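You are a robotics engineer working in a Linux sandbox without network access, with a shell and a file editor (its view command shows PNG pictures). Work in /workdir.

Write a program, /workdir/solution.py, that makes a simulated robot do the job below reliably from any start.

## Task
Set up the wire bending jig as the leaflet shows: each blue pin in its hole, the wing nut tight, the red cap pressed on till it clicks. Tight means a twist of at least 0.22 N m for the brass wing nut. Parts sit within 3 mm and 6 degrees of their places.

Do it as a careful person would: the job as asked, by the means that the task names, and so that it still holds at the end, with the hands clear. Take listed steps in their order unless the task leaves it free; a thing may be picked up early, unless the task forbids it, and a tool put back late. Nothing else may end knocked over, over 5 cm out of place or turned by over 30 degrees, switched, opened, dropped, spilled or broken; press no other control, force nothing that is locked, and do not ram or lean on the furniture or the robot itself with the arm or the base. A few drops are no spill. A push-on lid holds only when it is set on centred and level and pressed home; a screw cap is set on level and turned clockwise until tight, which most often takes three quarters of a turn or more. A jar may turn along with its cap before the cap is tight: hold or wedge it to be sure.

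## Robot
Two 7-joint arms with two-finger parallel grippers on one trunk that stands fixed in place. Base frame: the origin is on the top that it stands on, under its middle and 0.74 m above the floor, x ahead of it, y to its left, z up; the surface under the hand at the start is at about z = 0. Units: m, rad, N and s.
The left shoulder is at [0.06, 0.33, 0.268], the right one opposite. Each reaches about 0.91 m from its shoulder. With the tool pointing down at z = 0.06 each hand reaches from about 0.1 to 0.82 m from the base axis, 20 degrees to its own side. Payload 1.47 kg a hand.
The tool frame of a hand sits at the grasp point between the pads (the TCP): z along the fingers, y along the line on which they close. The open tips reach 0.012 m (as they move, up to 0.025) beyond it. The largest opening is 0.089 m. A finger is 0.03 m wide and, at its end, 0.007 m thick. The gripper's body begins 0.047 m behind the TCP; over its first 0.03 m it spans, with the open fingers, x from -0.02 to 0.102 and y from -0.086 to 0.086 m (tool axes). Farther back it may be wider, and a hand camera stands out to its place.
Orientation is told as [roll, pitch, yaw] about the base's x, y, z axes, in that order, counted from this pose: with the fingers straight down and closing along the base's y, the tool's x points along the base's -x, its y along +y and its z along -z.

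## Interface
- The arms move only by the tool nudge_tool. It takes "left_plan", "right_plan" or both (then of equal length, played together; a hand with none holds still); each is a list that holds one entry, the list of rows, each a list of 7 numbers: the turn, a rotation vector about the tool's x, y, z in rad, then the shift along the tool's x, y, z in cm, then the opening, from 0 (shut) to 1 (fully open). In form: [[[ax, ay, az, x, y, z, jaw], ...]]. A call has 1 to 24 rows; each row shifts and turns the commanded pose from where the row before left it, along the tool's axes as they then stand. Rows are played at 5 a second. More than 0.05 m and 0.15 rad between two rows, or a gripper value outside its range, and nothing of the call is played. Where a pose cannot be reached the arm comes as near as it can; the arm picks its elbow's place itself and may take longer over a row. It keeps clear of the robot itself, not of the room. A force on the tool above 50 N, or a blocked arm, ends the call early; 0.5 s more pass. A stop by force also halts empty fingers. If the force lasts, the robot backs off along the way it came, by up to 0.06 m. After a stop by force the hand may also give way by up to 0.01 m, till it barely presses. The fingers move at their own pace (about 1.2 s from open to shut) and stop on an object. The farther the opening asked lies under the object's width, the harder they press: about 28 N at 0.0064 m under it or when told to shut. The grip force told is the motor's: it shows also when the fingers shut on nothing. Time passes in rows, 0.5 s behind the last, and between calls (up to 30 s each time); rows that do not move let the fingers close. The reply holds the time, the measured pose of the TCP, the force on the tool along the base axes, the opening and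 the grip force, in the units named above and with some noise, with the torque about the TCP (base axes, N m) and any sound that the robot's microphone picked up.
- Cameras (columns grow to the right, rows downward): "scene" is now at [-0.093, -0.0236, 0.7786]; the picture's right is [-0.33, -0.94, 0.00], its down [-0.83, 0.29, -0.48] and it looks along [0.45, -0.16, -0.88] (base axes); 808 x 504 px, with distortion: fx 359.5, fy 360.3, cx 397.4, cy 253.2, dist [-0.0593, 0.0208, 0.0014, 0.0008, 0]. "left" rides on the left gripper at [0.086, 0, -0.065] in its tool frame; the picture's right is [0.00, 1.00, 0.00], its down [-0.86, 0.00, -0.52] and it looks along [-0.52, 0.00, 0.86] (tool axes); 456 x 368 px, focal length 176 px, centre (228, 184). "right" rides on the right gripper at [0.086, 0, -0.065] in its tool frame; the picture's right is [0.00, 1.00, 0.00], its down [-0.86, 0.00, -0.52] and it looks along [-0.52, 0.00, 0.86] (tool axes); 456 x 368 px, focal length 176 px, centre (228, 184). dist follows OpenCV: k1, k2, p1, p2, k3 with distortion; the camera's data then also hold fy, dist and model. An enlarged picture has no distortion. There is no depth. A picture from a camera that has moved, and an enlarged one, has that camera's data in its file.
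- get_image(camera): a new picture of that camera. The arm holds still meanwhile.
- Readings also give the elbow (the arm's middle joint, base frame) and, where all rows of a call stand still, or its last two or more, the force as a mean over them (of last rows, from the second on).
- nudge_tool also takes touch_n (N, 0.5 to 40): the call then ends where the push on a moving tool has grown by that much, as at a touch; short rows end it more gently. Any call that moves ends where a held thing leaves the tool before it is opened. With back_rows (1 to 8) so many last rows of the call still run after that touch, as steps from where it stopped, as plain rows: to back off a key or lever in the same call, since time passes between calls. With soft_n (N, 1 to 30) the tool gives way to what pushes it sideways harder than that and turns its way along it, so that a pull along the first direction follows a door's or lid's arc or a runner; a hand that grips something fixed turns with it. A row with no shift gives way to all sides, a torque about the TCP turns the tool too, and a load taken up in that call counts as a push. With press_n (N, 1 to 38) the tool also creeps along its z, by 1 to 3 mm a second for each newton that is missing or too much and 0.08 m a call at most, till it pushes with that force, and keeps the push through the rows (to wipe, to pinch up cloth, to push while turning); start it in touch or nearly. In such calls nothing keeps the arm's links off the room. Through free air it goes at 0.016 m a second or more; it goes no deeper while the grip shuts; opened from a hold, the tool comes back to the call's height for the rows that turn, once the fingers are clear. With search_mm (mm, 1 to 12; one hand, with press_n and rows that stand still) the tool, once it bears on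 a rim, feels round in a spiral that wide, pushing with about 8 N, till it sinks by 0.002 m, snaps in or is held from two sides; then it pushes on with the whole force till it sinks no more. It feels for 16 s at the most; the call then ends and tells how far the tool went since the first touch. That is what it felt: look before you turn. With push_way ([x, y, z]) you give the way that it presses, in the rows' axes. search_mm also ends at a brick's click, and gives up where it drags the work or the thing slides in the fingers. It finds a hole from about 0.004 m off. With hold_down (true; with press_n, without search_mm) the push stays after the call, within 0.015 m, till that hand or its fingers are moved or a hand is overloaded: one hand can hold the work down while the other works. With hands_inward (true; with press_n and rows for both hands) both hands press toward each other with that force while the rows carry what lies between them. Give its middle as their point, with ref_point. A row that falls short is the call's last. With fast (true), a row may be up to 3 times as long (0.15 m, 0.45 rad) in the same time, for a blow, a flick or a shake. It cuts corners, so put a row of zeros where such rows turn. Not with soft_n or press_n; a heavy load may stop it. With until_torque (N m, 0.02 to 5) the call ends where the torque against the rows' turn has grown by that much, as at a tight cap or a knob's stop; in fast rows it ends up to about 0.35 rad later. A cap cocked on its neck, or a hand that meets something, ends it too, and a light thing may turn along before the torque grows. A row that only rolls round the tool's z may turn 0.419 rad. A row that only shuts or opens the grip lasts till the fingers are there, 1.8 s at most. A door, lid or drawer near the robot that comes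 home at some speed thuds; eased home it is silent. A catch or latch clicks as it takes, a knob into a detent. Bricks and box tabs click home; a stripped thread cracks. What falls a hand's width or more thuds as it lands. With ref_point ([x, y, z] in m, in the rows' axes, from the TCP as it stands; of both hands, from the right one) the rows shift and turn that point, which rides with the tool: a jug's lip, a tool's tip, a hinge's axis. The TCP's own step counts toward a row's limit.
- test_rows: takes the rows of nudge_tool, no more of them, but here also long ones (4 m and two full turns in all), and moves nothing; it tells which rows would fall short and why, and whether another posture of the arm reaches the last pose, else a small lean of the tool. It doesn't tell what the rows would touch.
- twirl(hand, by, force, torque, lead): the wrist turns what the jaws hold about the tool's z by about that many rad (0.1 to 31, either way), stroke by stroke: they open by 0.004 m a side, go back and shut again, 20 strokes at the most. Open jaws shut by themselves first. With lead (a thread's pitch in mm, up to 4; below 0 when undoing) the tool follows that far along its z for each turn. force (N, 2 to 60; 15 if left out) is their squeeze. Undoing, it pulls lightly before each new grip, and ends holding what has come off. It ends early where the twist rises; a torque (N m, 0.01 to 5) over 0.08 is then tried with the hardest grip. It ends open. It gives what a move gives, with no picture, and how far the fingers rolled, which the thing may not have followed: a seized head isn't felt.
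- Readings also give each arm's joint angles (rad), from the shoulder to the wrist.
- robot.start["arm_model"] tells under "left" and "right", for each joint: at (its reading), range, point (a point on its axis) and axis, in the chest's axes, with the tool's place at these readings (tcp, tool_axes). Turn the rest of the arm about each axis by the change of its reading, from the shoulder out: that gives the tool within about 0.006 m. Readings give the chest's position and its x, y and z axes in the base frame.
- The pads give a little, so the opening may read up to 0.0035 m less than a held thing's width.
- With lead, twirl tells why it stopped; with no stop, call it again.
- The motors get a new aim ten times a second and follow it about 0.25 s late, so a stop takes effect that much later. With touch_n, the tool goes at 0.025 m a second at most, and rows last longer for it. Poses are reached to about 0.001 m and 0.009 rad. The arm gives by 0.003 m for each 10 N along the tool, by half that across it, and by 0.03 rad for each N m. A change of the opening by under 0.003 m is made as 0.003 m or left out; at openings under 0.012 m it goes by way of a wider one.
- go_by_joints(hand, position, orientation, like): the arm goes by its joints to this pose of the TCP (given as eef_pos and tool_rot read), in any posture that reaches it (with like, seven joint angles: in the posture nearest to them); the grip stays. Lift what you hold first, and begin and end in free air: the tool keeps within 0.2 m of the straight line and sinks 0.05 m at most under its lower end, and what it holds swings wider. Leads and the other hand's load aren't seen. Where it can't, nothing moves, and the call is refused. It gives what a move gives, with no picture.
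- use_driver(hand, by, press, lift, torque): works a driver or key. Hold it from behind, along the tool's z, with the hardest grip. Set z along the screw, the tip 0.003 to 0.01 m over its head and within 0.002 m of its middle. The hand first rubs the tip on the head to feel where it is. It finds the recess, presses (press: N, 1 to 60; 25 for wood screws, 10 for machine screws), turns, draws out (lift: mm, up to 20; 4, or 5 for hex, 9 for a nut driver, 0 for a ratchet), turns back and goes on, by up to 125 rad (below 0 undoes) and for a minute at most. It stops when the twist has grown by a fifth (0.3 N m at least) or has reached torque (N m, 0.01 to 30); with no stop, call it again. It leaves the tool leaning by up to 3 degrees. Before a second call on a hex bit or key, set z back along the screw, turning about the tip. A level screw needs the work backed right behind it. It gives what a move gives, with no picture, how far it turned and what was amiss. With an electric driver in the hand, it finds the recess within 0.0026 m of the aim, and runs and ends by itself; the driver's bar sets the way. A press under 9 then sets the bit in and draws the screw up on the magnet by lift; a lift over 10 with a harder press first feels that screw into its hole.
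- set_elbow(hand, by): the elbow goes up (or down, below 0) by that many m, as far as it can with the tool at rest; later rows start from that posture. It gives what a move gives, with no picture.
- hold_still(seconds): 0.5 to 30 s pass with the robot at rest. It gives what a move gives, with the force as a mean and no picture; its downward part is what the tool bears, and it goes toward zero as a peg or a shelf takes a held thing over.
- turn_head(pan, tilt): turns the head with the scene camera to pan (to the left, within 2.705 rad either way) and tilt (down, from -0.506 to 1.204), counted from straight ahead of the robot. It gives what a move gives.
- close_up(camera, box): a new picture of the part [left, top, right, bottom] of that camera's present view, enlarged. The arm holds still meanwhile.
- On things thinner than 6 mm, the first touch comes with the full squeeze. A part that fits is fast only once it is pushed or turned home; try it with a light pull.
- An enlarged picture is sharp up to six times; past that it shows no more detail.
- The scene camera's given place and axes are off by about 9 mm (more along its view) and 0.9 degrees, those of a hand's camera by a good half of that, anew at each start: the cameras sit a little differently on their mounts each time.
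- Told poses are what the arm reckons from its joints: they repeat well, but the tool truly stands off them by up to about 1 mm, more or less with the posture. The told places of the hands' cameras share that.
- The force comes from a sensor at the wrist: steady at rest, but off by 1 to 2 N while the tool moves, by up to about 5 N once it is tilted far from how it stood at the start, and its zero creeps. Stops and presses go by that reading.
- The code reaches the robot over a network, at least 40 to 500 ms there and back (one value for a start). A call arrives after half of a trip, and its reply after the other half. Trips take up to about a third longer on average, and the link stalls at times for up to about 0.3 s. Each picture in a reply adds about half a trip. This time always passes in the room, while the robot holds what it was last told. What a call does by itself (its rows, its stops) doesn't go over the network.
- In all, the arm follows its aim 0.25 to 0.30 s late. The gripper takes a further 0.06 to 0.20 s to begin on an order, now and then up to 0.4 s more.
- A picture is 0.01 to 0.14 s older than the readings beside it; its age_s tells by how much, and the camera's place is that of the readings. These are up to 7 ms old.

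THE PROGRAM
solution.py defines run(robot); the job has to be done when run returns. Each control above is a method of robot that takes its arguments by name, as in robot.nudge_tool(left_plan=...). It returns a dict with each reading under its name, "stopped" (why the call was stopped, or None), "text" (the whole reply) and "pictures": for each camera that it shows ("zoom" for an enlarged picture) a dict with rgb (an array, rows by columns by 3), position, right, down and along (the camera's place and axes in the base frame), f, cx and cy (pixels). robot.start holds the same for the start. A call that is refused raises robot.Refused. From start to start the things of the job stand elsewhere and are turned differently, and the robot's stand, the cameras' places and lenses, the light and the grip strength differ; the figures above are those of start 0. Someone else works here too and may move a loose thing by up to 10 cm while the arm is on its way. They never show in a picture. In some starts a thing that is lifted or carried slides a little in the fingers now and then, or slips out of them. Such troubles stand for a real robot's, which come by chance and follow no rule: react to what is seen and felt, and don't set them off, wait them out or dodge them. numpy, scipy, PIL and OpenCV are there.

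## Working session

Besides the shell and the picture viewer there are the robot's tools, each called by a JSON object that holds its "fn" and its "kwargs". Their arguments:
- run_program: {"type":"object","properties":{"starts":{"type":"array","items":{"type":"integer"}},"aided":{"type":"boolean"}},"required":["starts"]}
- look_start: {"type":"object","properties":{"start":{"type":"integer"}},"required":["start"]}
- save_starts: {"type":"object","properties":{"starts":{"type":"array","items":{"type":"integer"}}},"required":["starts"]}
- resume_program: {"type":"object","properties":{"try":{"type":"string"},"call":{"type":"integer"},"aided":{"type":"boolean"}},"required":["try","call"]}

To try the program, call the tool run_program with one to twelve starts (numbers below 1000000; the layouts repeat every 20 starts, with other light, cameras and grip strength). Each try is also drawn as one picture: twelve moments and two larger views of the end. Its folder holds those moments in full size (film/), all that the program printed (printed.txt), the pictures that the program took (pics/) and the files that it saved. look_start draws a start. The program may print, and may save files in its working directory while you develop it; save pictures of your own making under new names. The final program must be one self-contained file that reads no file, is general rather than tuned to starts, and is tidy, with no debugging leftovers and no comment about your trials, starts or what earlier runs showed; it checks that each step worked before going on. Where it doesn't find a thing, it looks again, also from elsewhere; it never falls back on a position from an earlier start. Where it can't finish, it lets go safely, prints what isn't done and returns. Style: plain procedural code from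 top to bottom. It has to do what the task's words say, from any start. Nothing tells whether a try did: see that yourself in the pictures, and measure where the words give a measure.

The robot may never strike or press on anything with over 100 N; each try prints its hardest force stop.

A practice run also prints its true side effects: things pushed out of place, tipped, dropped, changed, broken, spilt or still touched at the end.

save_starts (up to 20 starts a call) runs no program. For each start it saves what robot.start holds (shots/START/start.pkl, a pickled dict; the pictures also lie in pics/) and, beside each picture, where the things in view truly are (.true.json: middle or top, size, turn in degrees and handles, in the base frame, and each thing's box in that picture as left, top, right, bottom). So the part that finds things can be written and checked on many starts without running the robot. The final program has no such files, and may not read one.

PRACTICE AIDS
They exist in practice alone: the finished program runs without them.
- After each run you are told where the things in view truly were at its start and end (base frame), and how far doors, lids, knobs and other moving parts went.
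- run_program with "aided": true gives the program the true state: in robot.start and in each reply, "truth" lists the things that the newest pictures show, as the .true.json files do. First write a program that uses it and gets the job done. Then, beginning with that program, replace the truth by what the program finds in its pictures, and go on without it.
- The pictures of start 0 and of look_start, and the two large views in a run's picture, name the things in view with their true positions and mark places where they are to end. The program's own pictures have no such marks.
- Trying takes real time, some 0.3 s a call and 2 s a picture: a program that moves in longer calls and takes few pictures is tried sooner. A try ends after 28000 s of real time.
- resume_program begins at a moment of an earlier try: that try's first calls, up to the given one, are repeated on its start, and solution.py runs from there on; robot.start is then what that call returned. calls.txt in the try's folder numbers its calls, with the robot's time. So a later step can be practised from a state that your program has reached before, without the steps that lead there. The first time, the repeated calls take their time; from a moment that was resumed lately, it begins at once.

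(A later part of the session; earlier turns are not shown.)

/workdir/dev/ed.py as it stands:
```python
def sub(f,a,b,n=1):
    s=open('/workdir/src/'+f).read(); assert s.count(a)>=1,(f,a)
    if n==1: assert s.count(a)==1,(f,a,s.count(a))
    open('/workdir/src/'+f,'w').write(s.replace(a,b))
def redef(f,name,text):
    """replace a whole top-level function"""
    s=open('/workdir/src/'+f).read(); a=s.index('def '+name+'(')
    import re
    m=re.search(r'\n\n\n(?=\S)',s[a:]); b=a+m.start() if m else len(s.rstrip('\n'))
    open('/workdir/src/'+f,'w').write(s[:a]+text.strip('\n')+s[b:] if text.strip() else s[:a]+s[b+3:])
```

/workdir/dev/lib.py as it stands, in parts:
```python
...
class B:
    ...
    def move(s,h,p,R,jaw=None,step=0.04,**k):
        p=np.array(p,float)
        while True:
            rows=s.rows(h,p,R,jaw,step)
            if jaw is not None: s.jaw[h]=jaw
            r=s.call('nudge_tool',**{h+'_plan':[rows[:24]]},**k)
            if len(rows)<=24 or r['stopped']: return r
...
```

```bash
cd /workdir && ls src dev data | head -120 && wc -l src/* solution.py && diff -r src data/src_037 | head -200
```

```text
data:
balls0.pkl
balls1.pkl
built.py
caps.pkl
case_024_start48_102.pkz
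case_030_start62_78.pkz
case_030_start63_65.pkz
case_030_start63_93.pkz
case_030_start66_95.pkz
case_030_start74_538.pkz
case_030_start74_714.pkz
case_030_start75_123.pkz
case_030_start81_164.pkz
case_030_start81_234.pkz
keep.pkl
keep2.pkl
keep3.pkl
keep4.pkl
p20.pkl
p21.pkl
p22.pkl
p23.pkl
p24.pkl
p25.pkl
p26.pkl
p27.pkl
p28.pkl
p29.pkl
p30.pkl
p31.pkl
p32.pkl
p33.pkl
p34.pkl
p35.pkl
p36.pkl
p37.pkl
p38.pkl
p39.pkl
pegs.pkl
pegs0.pkl
pegs1.pkl
rows.pkl
s20.pkl
s21.pkl
s22.pkl
s23.pkl
s24.pkl
s25.pkl
s26.pkl
s27.pkl
s28.pkl
s29.pkl
s30.pkl
s31.pkl
s32.pkl
s33.pkl
s34.pkl
s35.pkl
s36.pkl
s37.pkl
s38.pkl
s39.pkl
solution_034.py
solution_037.py
src_034
src_037
src_before_026
src_before_030
src_before_032

dev:
__pycache__
base.py
big.py
both.sh
build.py
cal.pkl
cl.py
dig.py
ed.py
fits.pkl
harness.py
hs.py
lib.py
m.py
mkres.py
mont.py
off.py
plot.py
recal.py
rv.py
sol_cal.py
sol_dev.py
sol_foreign.py
sol_keep.py
sol_keep2.py
sol_rescue.py
sol_survey.py
srch.py
srch2.py
st.sh
t1.py
t10.py
t11.py
t12.py
t13.py
t14.py
t15.py
t16.py
t17.py
t18.py
t19.py
t2.py
t20.py
t21.py
t22.py
t23.py
t24.py
t25.py
   156 src/s01_geom.py
   149 src/s02_jig.py
   231 src/s03_pic.py
   162 src/s04_search.py
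   220 src/s05_arm.py
   160 src/s06_move.py
   162 src/s07_look.py
   199 src/s08_survey.py
   304 src/s09_plan.py
   174 src/s10_handle.py
   179 src/s11_fit.py
   131 src/s12_run.py
  2206 solution.py
  4433 total
diff -r src/s01_geom.py data/src_037/s01_geom.py
4d3
< from itertools import product
diff -r src/s09_plan.py data/src_037/s09_plan.py
266,279d265
< def draggers(model, frame, outward, heights):
<     """Tool poses in which the shut fingertips, leaning outward, stand just over a flat of a part, and how ill each would bear on it."""
<     middle, nearby = middle_of(model, frame), grid(np.arange(-12, 13, 1.5), np.arange(-12, 13, 1.5), [0]) * MM
<     levels = height_at(heights, (middle + nearby)[:, None] + circle(3, 0, count=8))
<     flat = (np.ptp(levels, axis=1) < 5 * MM) & (levels.min(1) > middle[2] + 2 * MM)
<     spots = (middle + nearby[flat]) * [1, 1, 0] + (levels[flat].max(1, keepdims=True) + 2 * MM) * UP
<     tools = []
<     for yaw, lean, spin in np.radians(grid([-30, 0, 30], np.arange(0, 61, 10), np.arange(0, 360, 90))):
<         axes = facing(np.arctan2(outward[1], outward[0]) + yaw, lean) @ about("z", spin)
<         corners = np.vstack(finger_solids(0.0)[:2]) @ axes.T
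<         tools.append(pose(spots - corners[corners[:, 2] < corners[:, 2].min() + 0.5 * MM].mean(0), axes))
<     return np.concatenate(tools), np.tile(4 * MM + 0.3 * length(nearby[flat]) + 0.5 * np.ptp(levels[flat], axis=1), len(tools))
< 
< 
281c267
<     """The best way to push a part, or drag it by its top, away from an arm's foot, where the fingers can't get round it; or None."""
---
>     """The best way to push a part away from an arm's foot, where the fingers can't get round it; or None."""
285c271
<     for way, drag in product(about("z", np.arange(8) * np.pi / 4) @ job["plate"][:3, 0], (False, True)):
---
>     for way in about("z", np.arange(8) * np.pi / 4) @ job["plate"][:3, 0]:
291,292c277,278
<         steps = steps[:rooms.argmax() + 2 - drag]
<         tools, misses = draggers(model, frame, from_foot(job, frame[:3, 3]), heights) if drag else pushers(model, frame, way)
---
>         steps = steps[:rooms.argmax() + 2]
>         tools, misses = pushers(model, frame, way)
303c289
<                 best = dict(cost=totals.min(), hand=hand, tool=tools[totals.argmin()], step=steps[-1], drag=drag)
---
>                 best = dict(cost=totals.min(), hand=hand, tool=tools[totals.argmin()], step=steps[-1])
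diff -r src/s10_handle.py data/src_037/s10_handle.py
59,60c59,60
<     """Push or drag a part that lies by an arm's foot toward the open with the shut fingertips, and see where it has got to.
<     Tells whether there was such a move to try."""
---
>     """Push a part that lies by an arm's foot toward the open with the shut fingertips, and see where it has got to.
>     Tells whether there was such a push to try."""
74,77c74
<         if push["drag"]:
<             slide(job, hand, shifted(start, -7 * MM * UP), 0.002, touch_n=4)
<             slide(job, hand, shifted(tool_of(job, hand), -1.5 * MM * UP))
<         slide(job, hand, shifted(job[hand]["aim"], push["step"]), 0.005, touch_n=12 if push["drag"] else 6)
---
>         slide(job, hand, shifted(start, push["step"]), 0.005, touch_n=6)
diff -r src/s12_run.py data/src_037/s12_run.py
53c53
<     awkward = move is None or (part["fails"] % 3 < 2 if move["cost"] > 14 else part["fails"] % 3 == 2)
---
>     awkward = move is None or part["fails"] % 2 == 0 and (move["cost"] > 14 or part["fails"] > 0)
```

```bash
cd /workdir && cat src/s12_run.py src/s10_handle.py && sed -n 235,304p src/s09_plan.py
```

```text
# ---------------------------------------------------------------- the job

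def look_for(job, kind, thoroughly):
    """Find a part of that kind from the head, and failing that with the hands."""
    survey(job, SURE - 0.15 if thoroughly else DOUBTFUL)
    if not spares_of(job, kind):
        sweep(job, kind)
    if not spares_of(job, kind):
        job["mirages"].clear()


def shift_part(job, part, move):
    """Take a part and set it down as planned."""
    if pick(job, part, move):
        set_down(job, move["hand"], PARTS[part["kind"]]["rests"][move["rest"]:])
        put_aside(job, move["hand"])
    else:
        part["fails"] += 1


def move_away(job, part):
    """Take a part that is in the way to a free spot, if it can be had."""
    part["fails"], part["rest"] = part["fails"] + 1, np.inf
    move = plan_move(job, part) if inspect(job, part) else None
    if move is not None:
        shift_part(job, part, move)


def in_the_way(job, part):
    """The loose parts that lie on the plate at none of their seats, and the neighbours of a part that could not be taken."""
    def astray(other):
        seats = [job["plate"] @ place for _, kind, place in STEPS if kind == other["kind"]]
        return on_plate(job, other["frame"]) and apart(np.array(seats), other["frame"]).min() > 0.01

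    def crowding(other):
        return part["fails"] > 1 and not on_plate(job, other["frame"]) and apart(other["frame"], part["frame"]) < 0.06

    return [other for other in loose_parts(job) if other is not part and other["fails"] < 2 and (astray(other) or crowding(other))]


def attempt(job, part, place):
    """Bring a part one move nearer to its place on the plate; tells whether it is there and needs nothing more."""
    if not inspect(job, part):
        return False
    follow_plate(job)
    seat = job["plate"] @ place
    done = finish(job, part, seat)
    if done is not None:
        return done
    move = plan_move(job, part, seat)
    awkward = move is None or (part["fails"] % 3 < 2 if move["cost"] > 14 else part["fails"] % 3 == 2)
    if awkward and push_clear(job, part):
        return False
    if move is None:
        part["fails"], part["rest"] = part["fails"] + 2, np.inf
    elif move["rest"] is not None:
        shift_part(job, part, move)
    elif pick(job, part, move):
        return fit(job, move["hand"], seat)
    else:
        part["fails"] += 1
    return False


def do_step(job, name, kind, place):
    """Fit one part of that kind at its place on the plate; tells whether it is there."""
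    searches, job["refused"] = 0, []
    for _ in range(20):
        if job["stale"] or not spares_of(job, kind):
            look_for(job, kind, searches % 3 > 0)
            searches += 1
        if not spares_of(job, kind):
            continue
        part = min(spares_of(job, kind), key=lambda part: (apart(part["frame"], job["plate"] @ place) > 0.01, part["fails"],
                                                           not on_plate(job, part["frame"]), part["rest"], -abs(part["frame"][2, 2])))
        try:
            if in_the_way(job, part):
                move_away(job, in_the_way(job, part)[0])
            elif attempt(job, part, place):
                part["done"], part["frame"] = name, part["frame"] if kind == "nut" else job["plate"] @ place
                if kind == "nut":
                    print(f"The wing nut is down and resists a twist of {TIGHT} N m.")
                if kind == "cap":
                    print("The cap has clicked on." if job["snapped"] else "The cap is seen to be home, though no click was heard.")
                return True
        except job["robot"].Refused:
            clear_away(job)
            job["stale"] = True
    return False


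def open_steps(job):
    return [step for step in STEPS if all(part["done"] != step[0] for part in job["parts"])]


def review(job):
    """Look the jig over from the head and reopen the step of any part that no longer shows at its seat."""
    for hand in HANDS:
        park(job, hand)
    view = scene_view(job, job["plate"][:3, 3], 0.16)
    for part in job["parts"]:
        model, views = PARTS[part["kind"]], [dict(view, heights=heights_of(job, part))]
        found, missed = agreement(model, settle(model, part["frame"], views, [0.03] * 3 + [MM] * 3)[0], views)
        if missed > 2 * found + 20:
            part["done"] = None


def clear_away(job):
    """Free the hands and take them out of the way."""
    for hand in sorted(HANDS, key=lambda hand: job[hand]["parked"]):
        try:
            put_aside(job, hand)
            park(job, hand)
        except (RuntimeError, job["robot"].Refused) as trouble:
            print(f"The {hand} hand could not be cleared away: {trouble}")


def run(robot):
    job = new_job(robot)
    try:
        get_bearings(job)
        for _ in range(2):
            if open_steps(job) and all(do_step(job, *step) for step in open_steps(job)):
                review(job)
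    except (RuntimeError, robot.Refused) as trouble:
        print(f"Stopped: {trouble}")
    clear_away(job)
    left = [name for name, _, _ in open_steps(job)]
    print("Not done: " + "; ".join(left) if left else "The jig is set up as the leaflet shows.")


# ---------------------------------------------------------------- picking up and setting down

def holding(job, hand):
    """Whether the part is still between the fingers; if not, it is given up for lost."""
    arm = job[hand]
    if arm["held"] is not None and opening_of(job, hand) < 3 * MM:
        print(f"The {hand} hand has lost the {arm['held']['kind']}.")
        arm["held"]["rest"], arm["held"], job["stale"] = np.inf, None, True
    return arm["held"] is not None


def let_go(job, hand):
    """Open the fingers a little and lift them clear."""
    arm = job[hand]
    if holding(job, hand):
        arm["held"]["frame"], arm["held"] = tool_of(job, hand) @ arm["hold"], None
    set_jaw(job, hand, arm["release"])
    rise(job, hand, 0.05, 0.01)


def middle_of(model, frame):
    return apply(frame, (model["corners"].min(0) + model["corners"].max(0)) / 2)


def pick(job, part, move):
    """Take a part as planned after a last look at it; tells whether the hand has it."""
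    hand, model, source = move["hand"], PARTS[part["kind"]], move["source"]
    arm, way = job[hand], ways_up(job, (source @ move["tool"])[None], move["grip"]["openings"])[0][0]
    hover = shifted(source @ move["tool"], 0.055 * way)
    set_jaw(job, hand, WIDEST if foot_room(job, hover[None], [WIDEST])[0] > 0.012 else move["grip"]["opening"])
    if not travel(job, hand, hover, solve(arm, hover[None])[0][0], room_of(job)):
        return False
    view = hand_view(job, hand, middle_of(model, source), min(model["radius"] + 0.025, 0.12), heights_of(job, part))
    seen = settle(model, source, [view], [0.05, 0.05, 0.05, 2 * MM, 2 * MM, 0.7 * MM])[0]
    if likeness(model, seen, [view], 0.35) < 0.5 or apart(seen, source) > 4 * MM or turn_apart(model, seen, source) > 0.2:
        return False
    goal = shifted(source @ move["tool"], seen[:3, 3] - source[:3, 3])
    arm["release"] = move["grip"]["opening"]
    set_jaw(job, hand, arm["release"])
    if slide(job, hand, shifted(goal, 0.045 * way)):
        slide(job, hand, goal, 0.005, touch_n=6)
    if apart(tool_of(job, hand), goal) < 2.5 * MM:
        set_jaw(job, hand, 0.0)
        arm["held"], arm["hold"], part["frame"] = part, inverse(move["tool"]), None
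        lifted = holding(job, hand) and rise(job, hand, 0.055, 0.01, touch_n=15)
        if lifted and check_hold(job, hand):
            return True
        if holding(job, hand):
            slide(job, hand, goal, 0.005, touch_n=5)
        part["frame"] = source
    job["refused"].append((hand, goal))
    let_go(job, hand)
    return False


def push_clear(job, part):
    """Push or drag a part that lies by an arm's foot toward the open with the shut fingertips, and see where it has got to.
    Tells whether there was such a move to try."""
    origin = part["frame"]
    push = plan_push(job, part) if length(from_foot(job, origin[:3, 3])) < 0.135 else None
    if push is None:
        return False
    hand, start = push["hand"], push["tool"]
    hover = shifted(start, 0.05 * ways_up(job, start[None], [0.0])[0][0])
    part["fails"] += 1
    job["refused"].append((hand, start))
    set_jaw(job, hand, 0.0)
    if not travel(job, hand, hover, solve(job[hand], hover[None])[0][0], room_of(job)):
        return True
    slide(job, hand, start, 0.005, touch_n=6)
    if apart(tool_of(job, hand), start) < 4 * MM:
        if push["drag"]:
            slide(job, hand, shifted(start, -7 * MM * UP), 0.002, touch_n=4)
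            slide(job, hand, shifted(tool_of(job, hand), -1.5 * MM * UP))
        slide(job, hand, shifted(job[hand]["aim"], push["step"]), 0.005, touch_n=12 if push["drag"] else 6)
    way = unit(push["step"])
    gone = max((tool_of(job, hand) - start)[:3, 3] @ way - 5 * MM, 0.0)
    slide(job, hand, shifted(job[hand]["aim"], -3 * MM * way), touch_n=6)
    rise(job, hand, 0.06, 0.01)
    for share in (1, 0.5, 0):
        part["frame"] = shifted(origin, share * gone * way)
        if inspect(job, part):
            break
    if part["frame"] is not None and apart(part["frame"], origin) > 8 * MM:
        part["fails"], part["rest"], job["refused"] = 0, np.inf, []
    return True


def check_hold(job, hand):
    """Measure how the part lies in the fingers, where it may have slid; tells whether it shows there."""
    arm = job[hand]
    if not holding(job, hand):
        return False
    model, tool = PARTS[arm["held"]["kind"]], tool_of(job, hand)
    view = hand_view(job, hand, middle_of(model, tool @ arm["hold"]), min(model["radius"] + 0.016, 0.1))
    tool = view["told"] @ inverse(LENS)
    own = dict(view, camera=LENS @ arm["mount"], blockers=finger_blockers(np.eye(4), opening_of(job, hand)))
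    seen, share = settle(model, arm["hold"], [own], [0.02, 0.1, 0.02, 2 * MM, 0.5 * MM, 1.5 * MM])
    if share < 0.7:
        guesses = inverse(tool) @ np.array(search(model, [view], apply(tool, arm["hold"][:3, 3]), 0.014))
        fits = [settle(model, refine(model, guess, [own], (4, 3, 2, 1.4, 1)), [own], [0.3] * 3 + [8 * MM] * 3) for guess in guesses]
        seen, share = max(fits + [(seen, share)], key=lambda fit: fit[1] - 0.3 * turn_apart(model, fit[0], arm["hold"]) - 12 * apart(fit[0], arm["hold"]))
    if share > 0.55:
        arm["hold"] = nearest_equal(model, seen, arm["hold"])
    return holding(job, hand) and share > 0.55


def plate_shift(job, hand, target):
    """The small motion that takes the plate from its mapped pose to where the hand sees it in its present posture."""
    sight_plate(job, [hand_view(job, hand, (target + apply(job["plate"], hole(2, 2))) / 2, 0.12, heights_of(job))])
    return job["sighted"] @ inverse(job["plate"])


def handiest(job, hand, targets, room):
    """The one of a part's target poses that the hand can best bring it to as it now holds it, or None."""
    arm = job[hand]
    tools = targets @ inverse(arm["hold"])
    lean = angle_between(tools[:, :3, 2], -UP)
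    fine = np.flatnonzero(lean < STEEPEST + 0.15)
    if not len(fine):
        return None
    openings = round(opening_of(job, hand), 3), arm["release"]
    costs = (reach_costs(job, hand, tools[fine], room, openings)[0] + lean[fine] ** 2 + drop_costs(targets)[fine]
             + clearance_costs(room, shifted(tools[fine], 2 * MM * UP), *gripper_points(*openings)) + 0.5 * apart(tools[fine], arm["aim"]))
    return targets[fine[costs.argmin()]] if np.isfinite(costs.min()) else None


def line_up(job, hand, targets, height):
    """Bring the held part to that height over one of targets; returns the tool's pose with the part there, or None."""
    arm, room = job[hand], room_of(job)
    for _ in range(4):
        target = handiest(job, hand, targets, room) if holding(job, hand) else None
        if target is None:
            return None
        hover = shifted(target @ inverse(arm["hold"]), (height + 0.015) * UP)
        if not travel(job, hand, hover, solve(arm, hover[None])[0][0], room) or not check_hold(job, hand):
            continue
        model, now = PARTS[arm["held"]["kind"]], hover @ arm["hold"]
        if turn_apart(model, now, target) < 0.06 and apart(now, shifted(target, (height + 0.015) * UP)) < 3 * MM:
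            wanted = nearest_equal(model, target, now)
            if on_plate(job, target):
                wanted = plate_shift(job, hand, target[:3, 3]) @ wanted
            goal = wanted @ inverse(arm["hold"])
            if slide(job, hand, shifted(goal, height * UP)):
                return goal
    return None


def set_down(job, hand, rests):
    """Put the held part down in the first of these attitudes that can be had; tells whether it could."""
    part = job[hand]["held"]
    for rest in rests:
        goal = line_up(job, hand, resting_poses(job, part, rest, room_of(job)), 0.03) if holding(job, hand) else None
        if goal is not None:
            slide(job, hand, shifted(goal, -5 * MM * UP), 0.003, touch_n=4)
            let_go(job, hand)
            part["rest"] = next((rank for rank, other in enumerate(PARTS[part["kind"]]["rests"]) if other is rest), np.inf)
            return True
    return False


def put_aside(job, hand):
    """Free the hand: set down what it holds, if need be just as it lies in the fingers or on whatever is under it."""
    arm = job[hand]
    if holding(job, hand) and not set_down(job, hand, [*PARTS[arm["held"]["kind"]]["rests"], (arm["aim"] @ arm["hold"])[:3, :3]]):
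        if holding(job, hand):
            room = room_of(job)
            spot = min(free_spots(job, arm["held"]), key=lambda spot: length(spot - arm["points"][0]))
            over = pose(spot + 0.09 * UP, facing(np.arctan2(*(spot - arm["points"][0])[1::-1])))
            travel(job, hand, over, solve(arm, over[None])[0][0], room)
            slide(job, hand, pose(arm["aim"][:3, 3] * [1, 1, 0], arm["aim"][:3, :3]), 0.005, touch_n=4)
        let_go(job, hand)
    rests = [resting_poses(job, part, rest, room) for rest in model["rests"]]
    for limit in (1.2, 2.5, 4, 6, 9, 14, 25):
        if limit == 25 and part["rest"] == np.inf:
            move = makeshift_move(job, part, room)
            if move:
                return dict(move, rest=len(rests), cost=move["cost"] + 7)
        move = seat is not None and best_move(job, part, equals(model, seat, True), room, limit, part["kind"] == "nut")
        if move:
            return dict(move, rest=None)
        for rank, frames in enumerate(rests):
            spare = limit - 2.5 - 4 * rank
            move = rank < part["rest"] and spare > 0 and len(frames) and best_move(job, part, frames, room, spare)
            if move:
                return dict(move, rest=rank)
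    return None


def pushers(model, frame, way):
    """Tool poses in which the shut fingertips stand just behind a part that is to go that way, and how far off its middle each would touch it."""
    middle, side = middle_of(model, frame), np.cross(UP, way)
    behind = middle + way * (((apply(frame, model["corners"]) - middle) @ way).min() - 21 * MM)
    tips = behind + grid(np.arange(-16, 17, 1), np.arange(-8, 17, 1)) * MM @ np.array([side, UP])
    tools, misses = [], []
    for spin, lean in grid(np.arange(4), np.radians(np.arange(-54, 55, 9))):
        axes = turn(lean * way) @ facing(np.arctan2(way[1], way[0]) + spin * np.pi / 2)
        beside, beyond = np.abs((behind - tips) @ np.cross(way, axes[:, 2])), (behind - tips) @ axes[:, 2]
        tools.append(pose(tips - fingertip(0.0) * axes[:, 2], axes))
        misses.append(np.hypot((beside - (12 if spin % 2 else 4) * MM).clip(0), (beyond + 3 * MM).clip(0)) + 0.1 * beside)
    return np.concatenate(tools), np.concatenate(misses)


def draggers(model, frame, outward, heights):
    """Tool poses in which the shut fingertips, leaning outward, stand just over a flat of a part, and how ill each would bear on it."""
    middle, nearby = middle_of(model, frame), grid(np.arange(-12, 13, 1.5), np.arange(-12, 13, 1.5), [0]) * MM
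    levels = height_at(heights, (middle + nearby)[:, None] + circle(3, 0, count=8))
    flat = (np.ptp(levels, axis=1) < 5 * MM) & (levels.min(1) > middle[2] + 2 * MM)
    spots = (middle + nearby[flat]) * [1, 1, 0] + (levels[flat].max(1, keepdims=True) + 2 * MM) * UP
    tools = []
    for yaw, lean, spin in np.radians(grid([-30, 0, 30], np.arange(0, 61, 10), np.arange(0, 360, 90))):
        axes = facing(np.arctan2(outward[1], outward[0]) + yaw, lean) @ about("z", spin)
        corners = np.vstack(finger_solids(0.0)[:2]) @ axes.T
        tools.append(pose(spots - corners[corners[:, 2] < corners[:, 2].min() + 0.5 * MM].mean(0), axes))
    return np.concatenate(tools), np.tile(4 * MM + 0.3 * length(nearby[flat]) + 0.5 * np.ptp(levels[flat], axis=1), len(tools))


def plan_push(job, part):
    """The best way to push a part, or drag it by its top, away from an arm's foot, where the fingers can't get round it; or None."""
    model, frame, room, best = PARTS[part["kind"]], part["frame"], room_of(job, part), None
    heights, points = heights_of(job), gripper_points(0.0)[0]
    tips, floor = points[points[:, 2] > fingertip(0.0) - 0.025], min(headroom(room["bare"], frame, model["skin"]), 0) - 3 * MM
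    for way, drag in product(about("z", np.arange(8) * np.pi / 4) @ job["plate"][:3, 0], (False, True)):
        steps = np.arange(0, 0.13, 0.01)[:, None] * way
        free = np.minimum.accumulate(headroom(room["bare"], shifted(frame, steps), model["skin"]) > floor)
        rooms = length(from_foot(job, frame[:3, 3] + steps[free])).clip(max=0.15)
        if rooms.max() < rooms[0] + 0.015:
            continue
        steps = steps[:rooms.argmax() + 2 - drag]
        tools, misses = draggers(model, frame, from_foot(job, frame[:3, 3]), heights) if drag else pushers(model, frame, way)
        for step in steps:
            fine = (misses < 13 * MM) & (foot_room(job, shifted(tools, step), [0.0]) > 0.008)
            fine[fine] = headroom(room["bare"], shifted(tools[fine], step), tips) > MM
            tools, misses = tools[fine], misses[fine]
        tools, misses = tools[np.argsort(misses)[:500]], np.sort(misses)[:500]
        spare = np.min([headroom(heights, tools, points)] + [headroom(room["bare"], shifted(tools, step), points) for step in steps], axis=0)
        costs = np.where(spare > MM, 700 * misses + ramp(spare, 4 * MM, MM) + 60 * (0.15 - rooms.max()), np.inf)
        for hand in HANDS if len(tools) else ():
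            totals = costs + sum(reach_costs(job, hand, shifted(tools, step), room, [0.0])[0] for step in steps[[0, -1]]) / 2
            if totals.min() < (best["cost"] if best else np.inf):
                best = dict(cost=totals.min(), hand=hand, tool=tools[totals.argmin()], step=steps[-1], drag=drag)
    return best
```

```bash
cd /workdir && python - <<'E'
exec(open('/workdir/dev/ed.py').read())
sub('s12_run.py','(part["fails"] % 3 < 2 if move["cost"] > 14 else part["fails"] % 3 == 2)','(part["fails"] % 4 < 3 if move["cost"] > 14 else part["fails"] % 3 == 2)')
E
python dev/build.py && cp solution.py data/solution_044.py && rm -rf data/src_044 && cp -r src data/src_044 && python -m pyflakes solution.py 2>/dev/null; python -c "import ast;ast.parse(open('solution.py').read())"; wc -l solution.py; head -30 solution.py; grep -n "open(\|pickle\|TRACE\|trace" solution.py | head
```

```text
unused top: []
lines 2224 longest 158
2224 solution.py
"""Set up the wire bending jig as its leaflet shows, with either hand, one part at a time."""

from functools import lru_cache
from itertools import product

import cv2
import numpy as np
from scipy.optimize import least_squares
from scipy.spatial import ConvexHull, cKDTree
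from scipy.spatial.transform import Rotation

MM = 0.001
UP = np.array([0.0, 0.0, 1.0])
HANDS = ("left", "right")


# ---------------------------------------------------------------- poses (4 x 4, singly or in stacks)

def turn(vector):
    return Rotation.from_rotvec(vector).as_matrix()


def turn_of(matrix):
    return Rotation.from_matrix(matrix).as_rotvec()


def about(axis, angle):
    return turn(np.multiply.outer(angle, np.eye(3)["xyz".index(axis)]))
```

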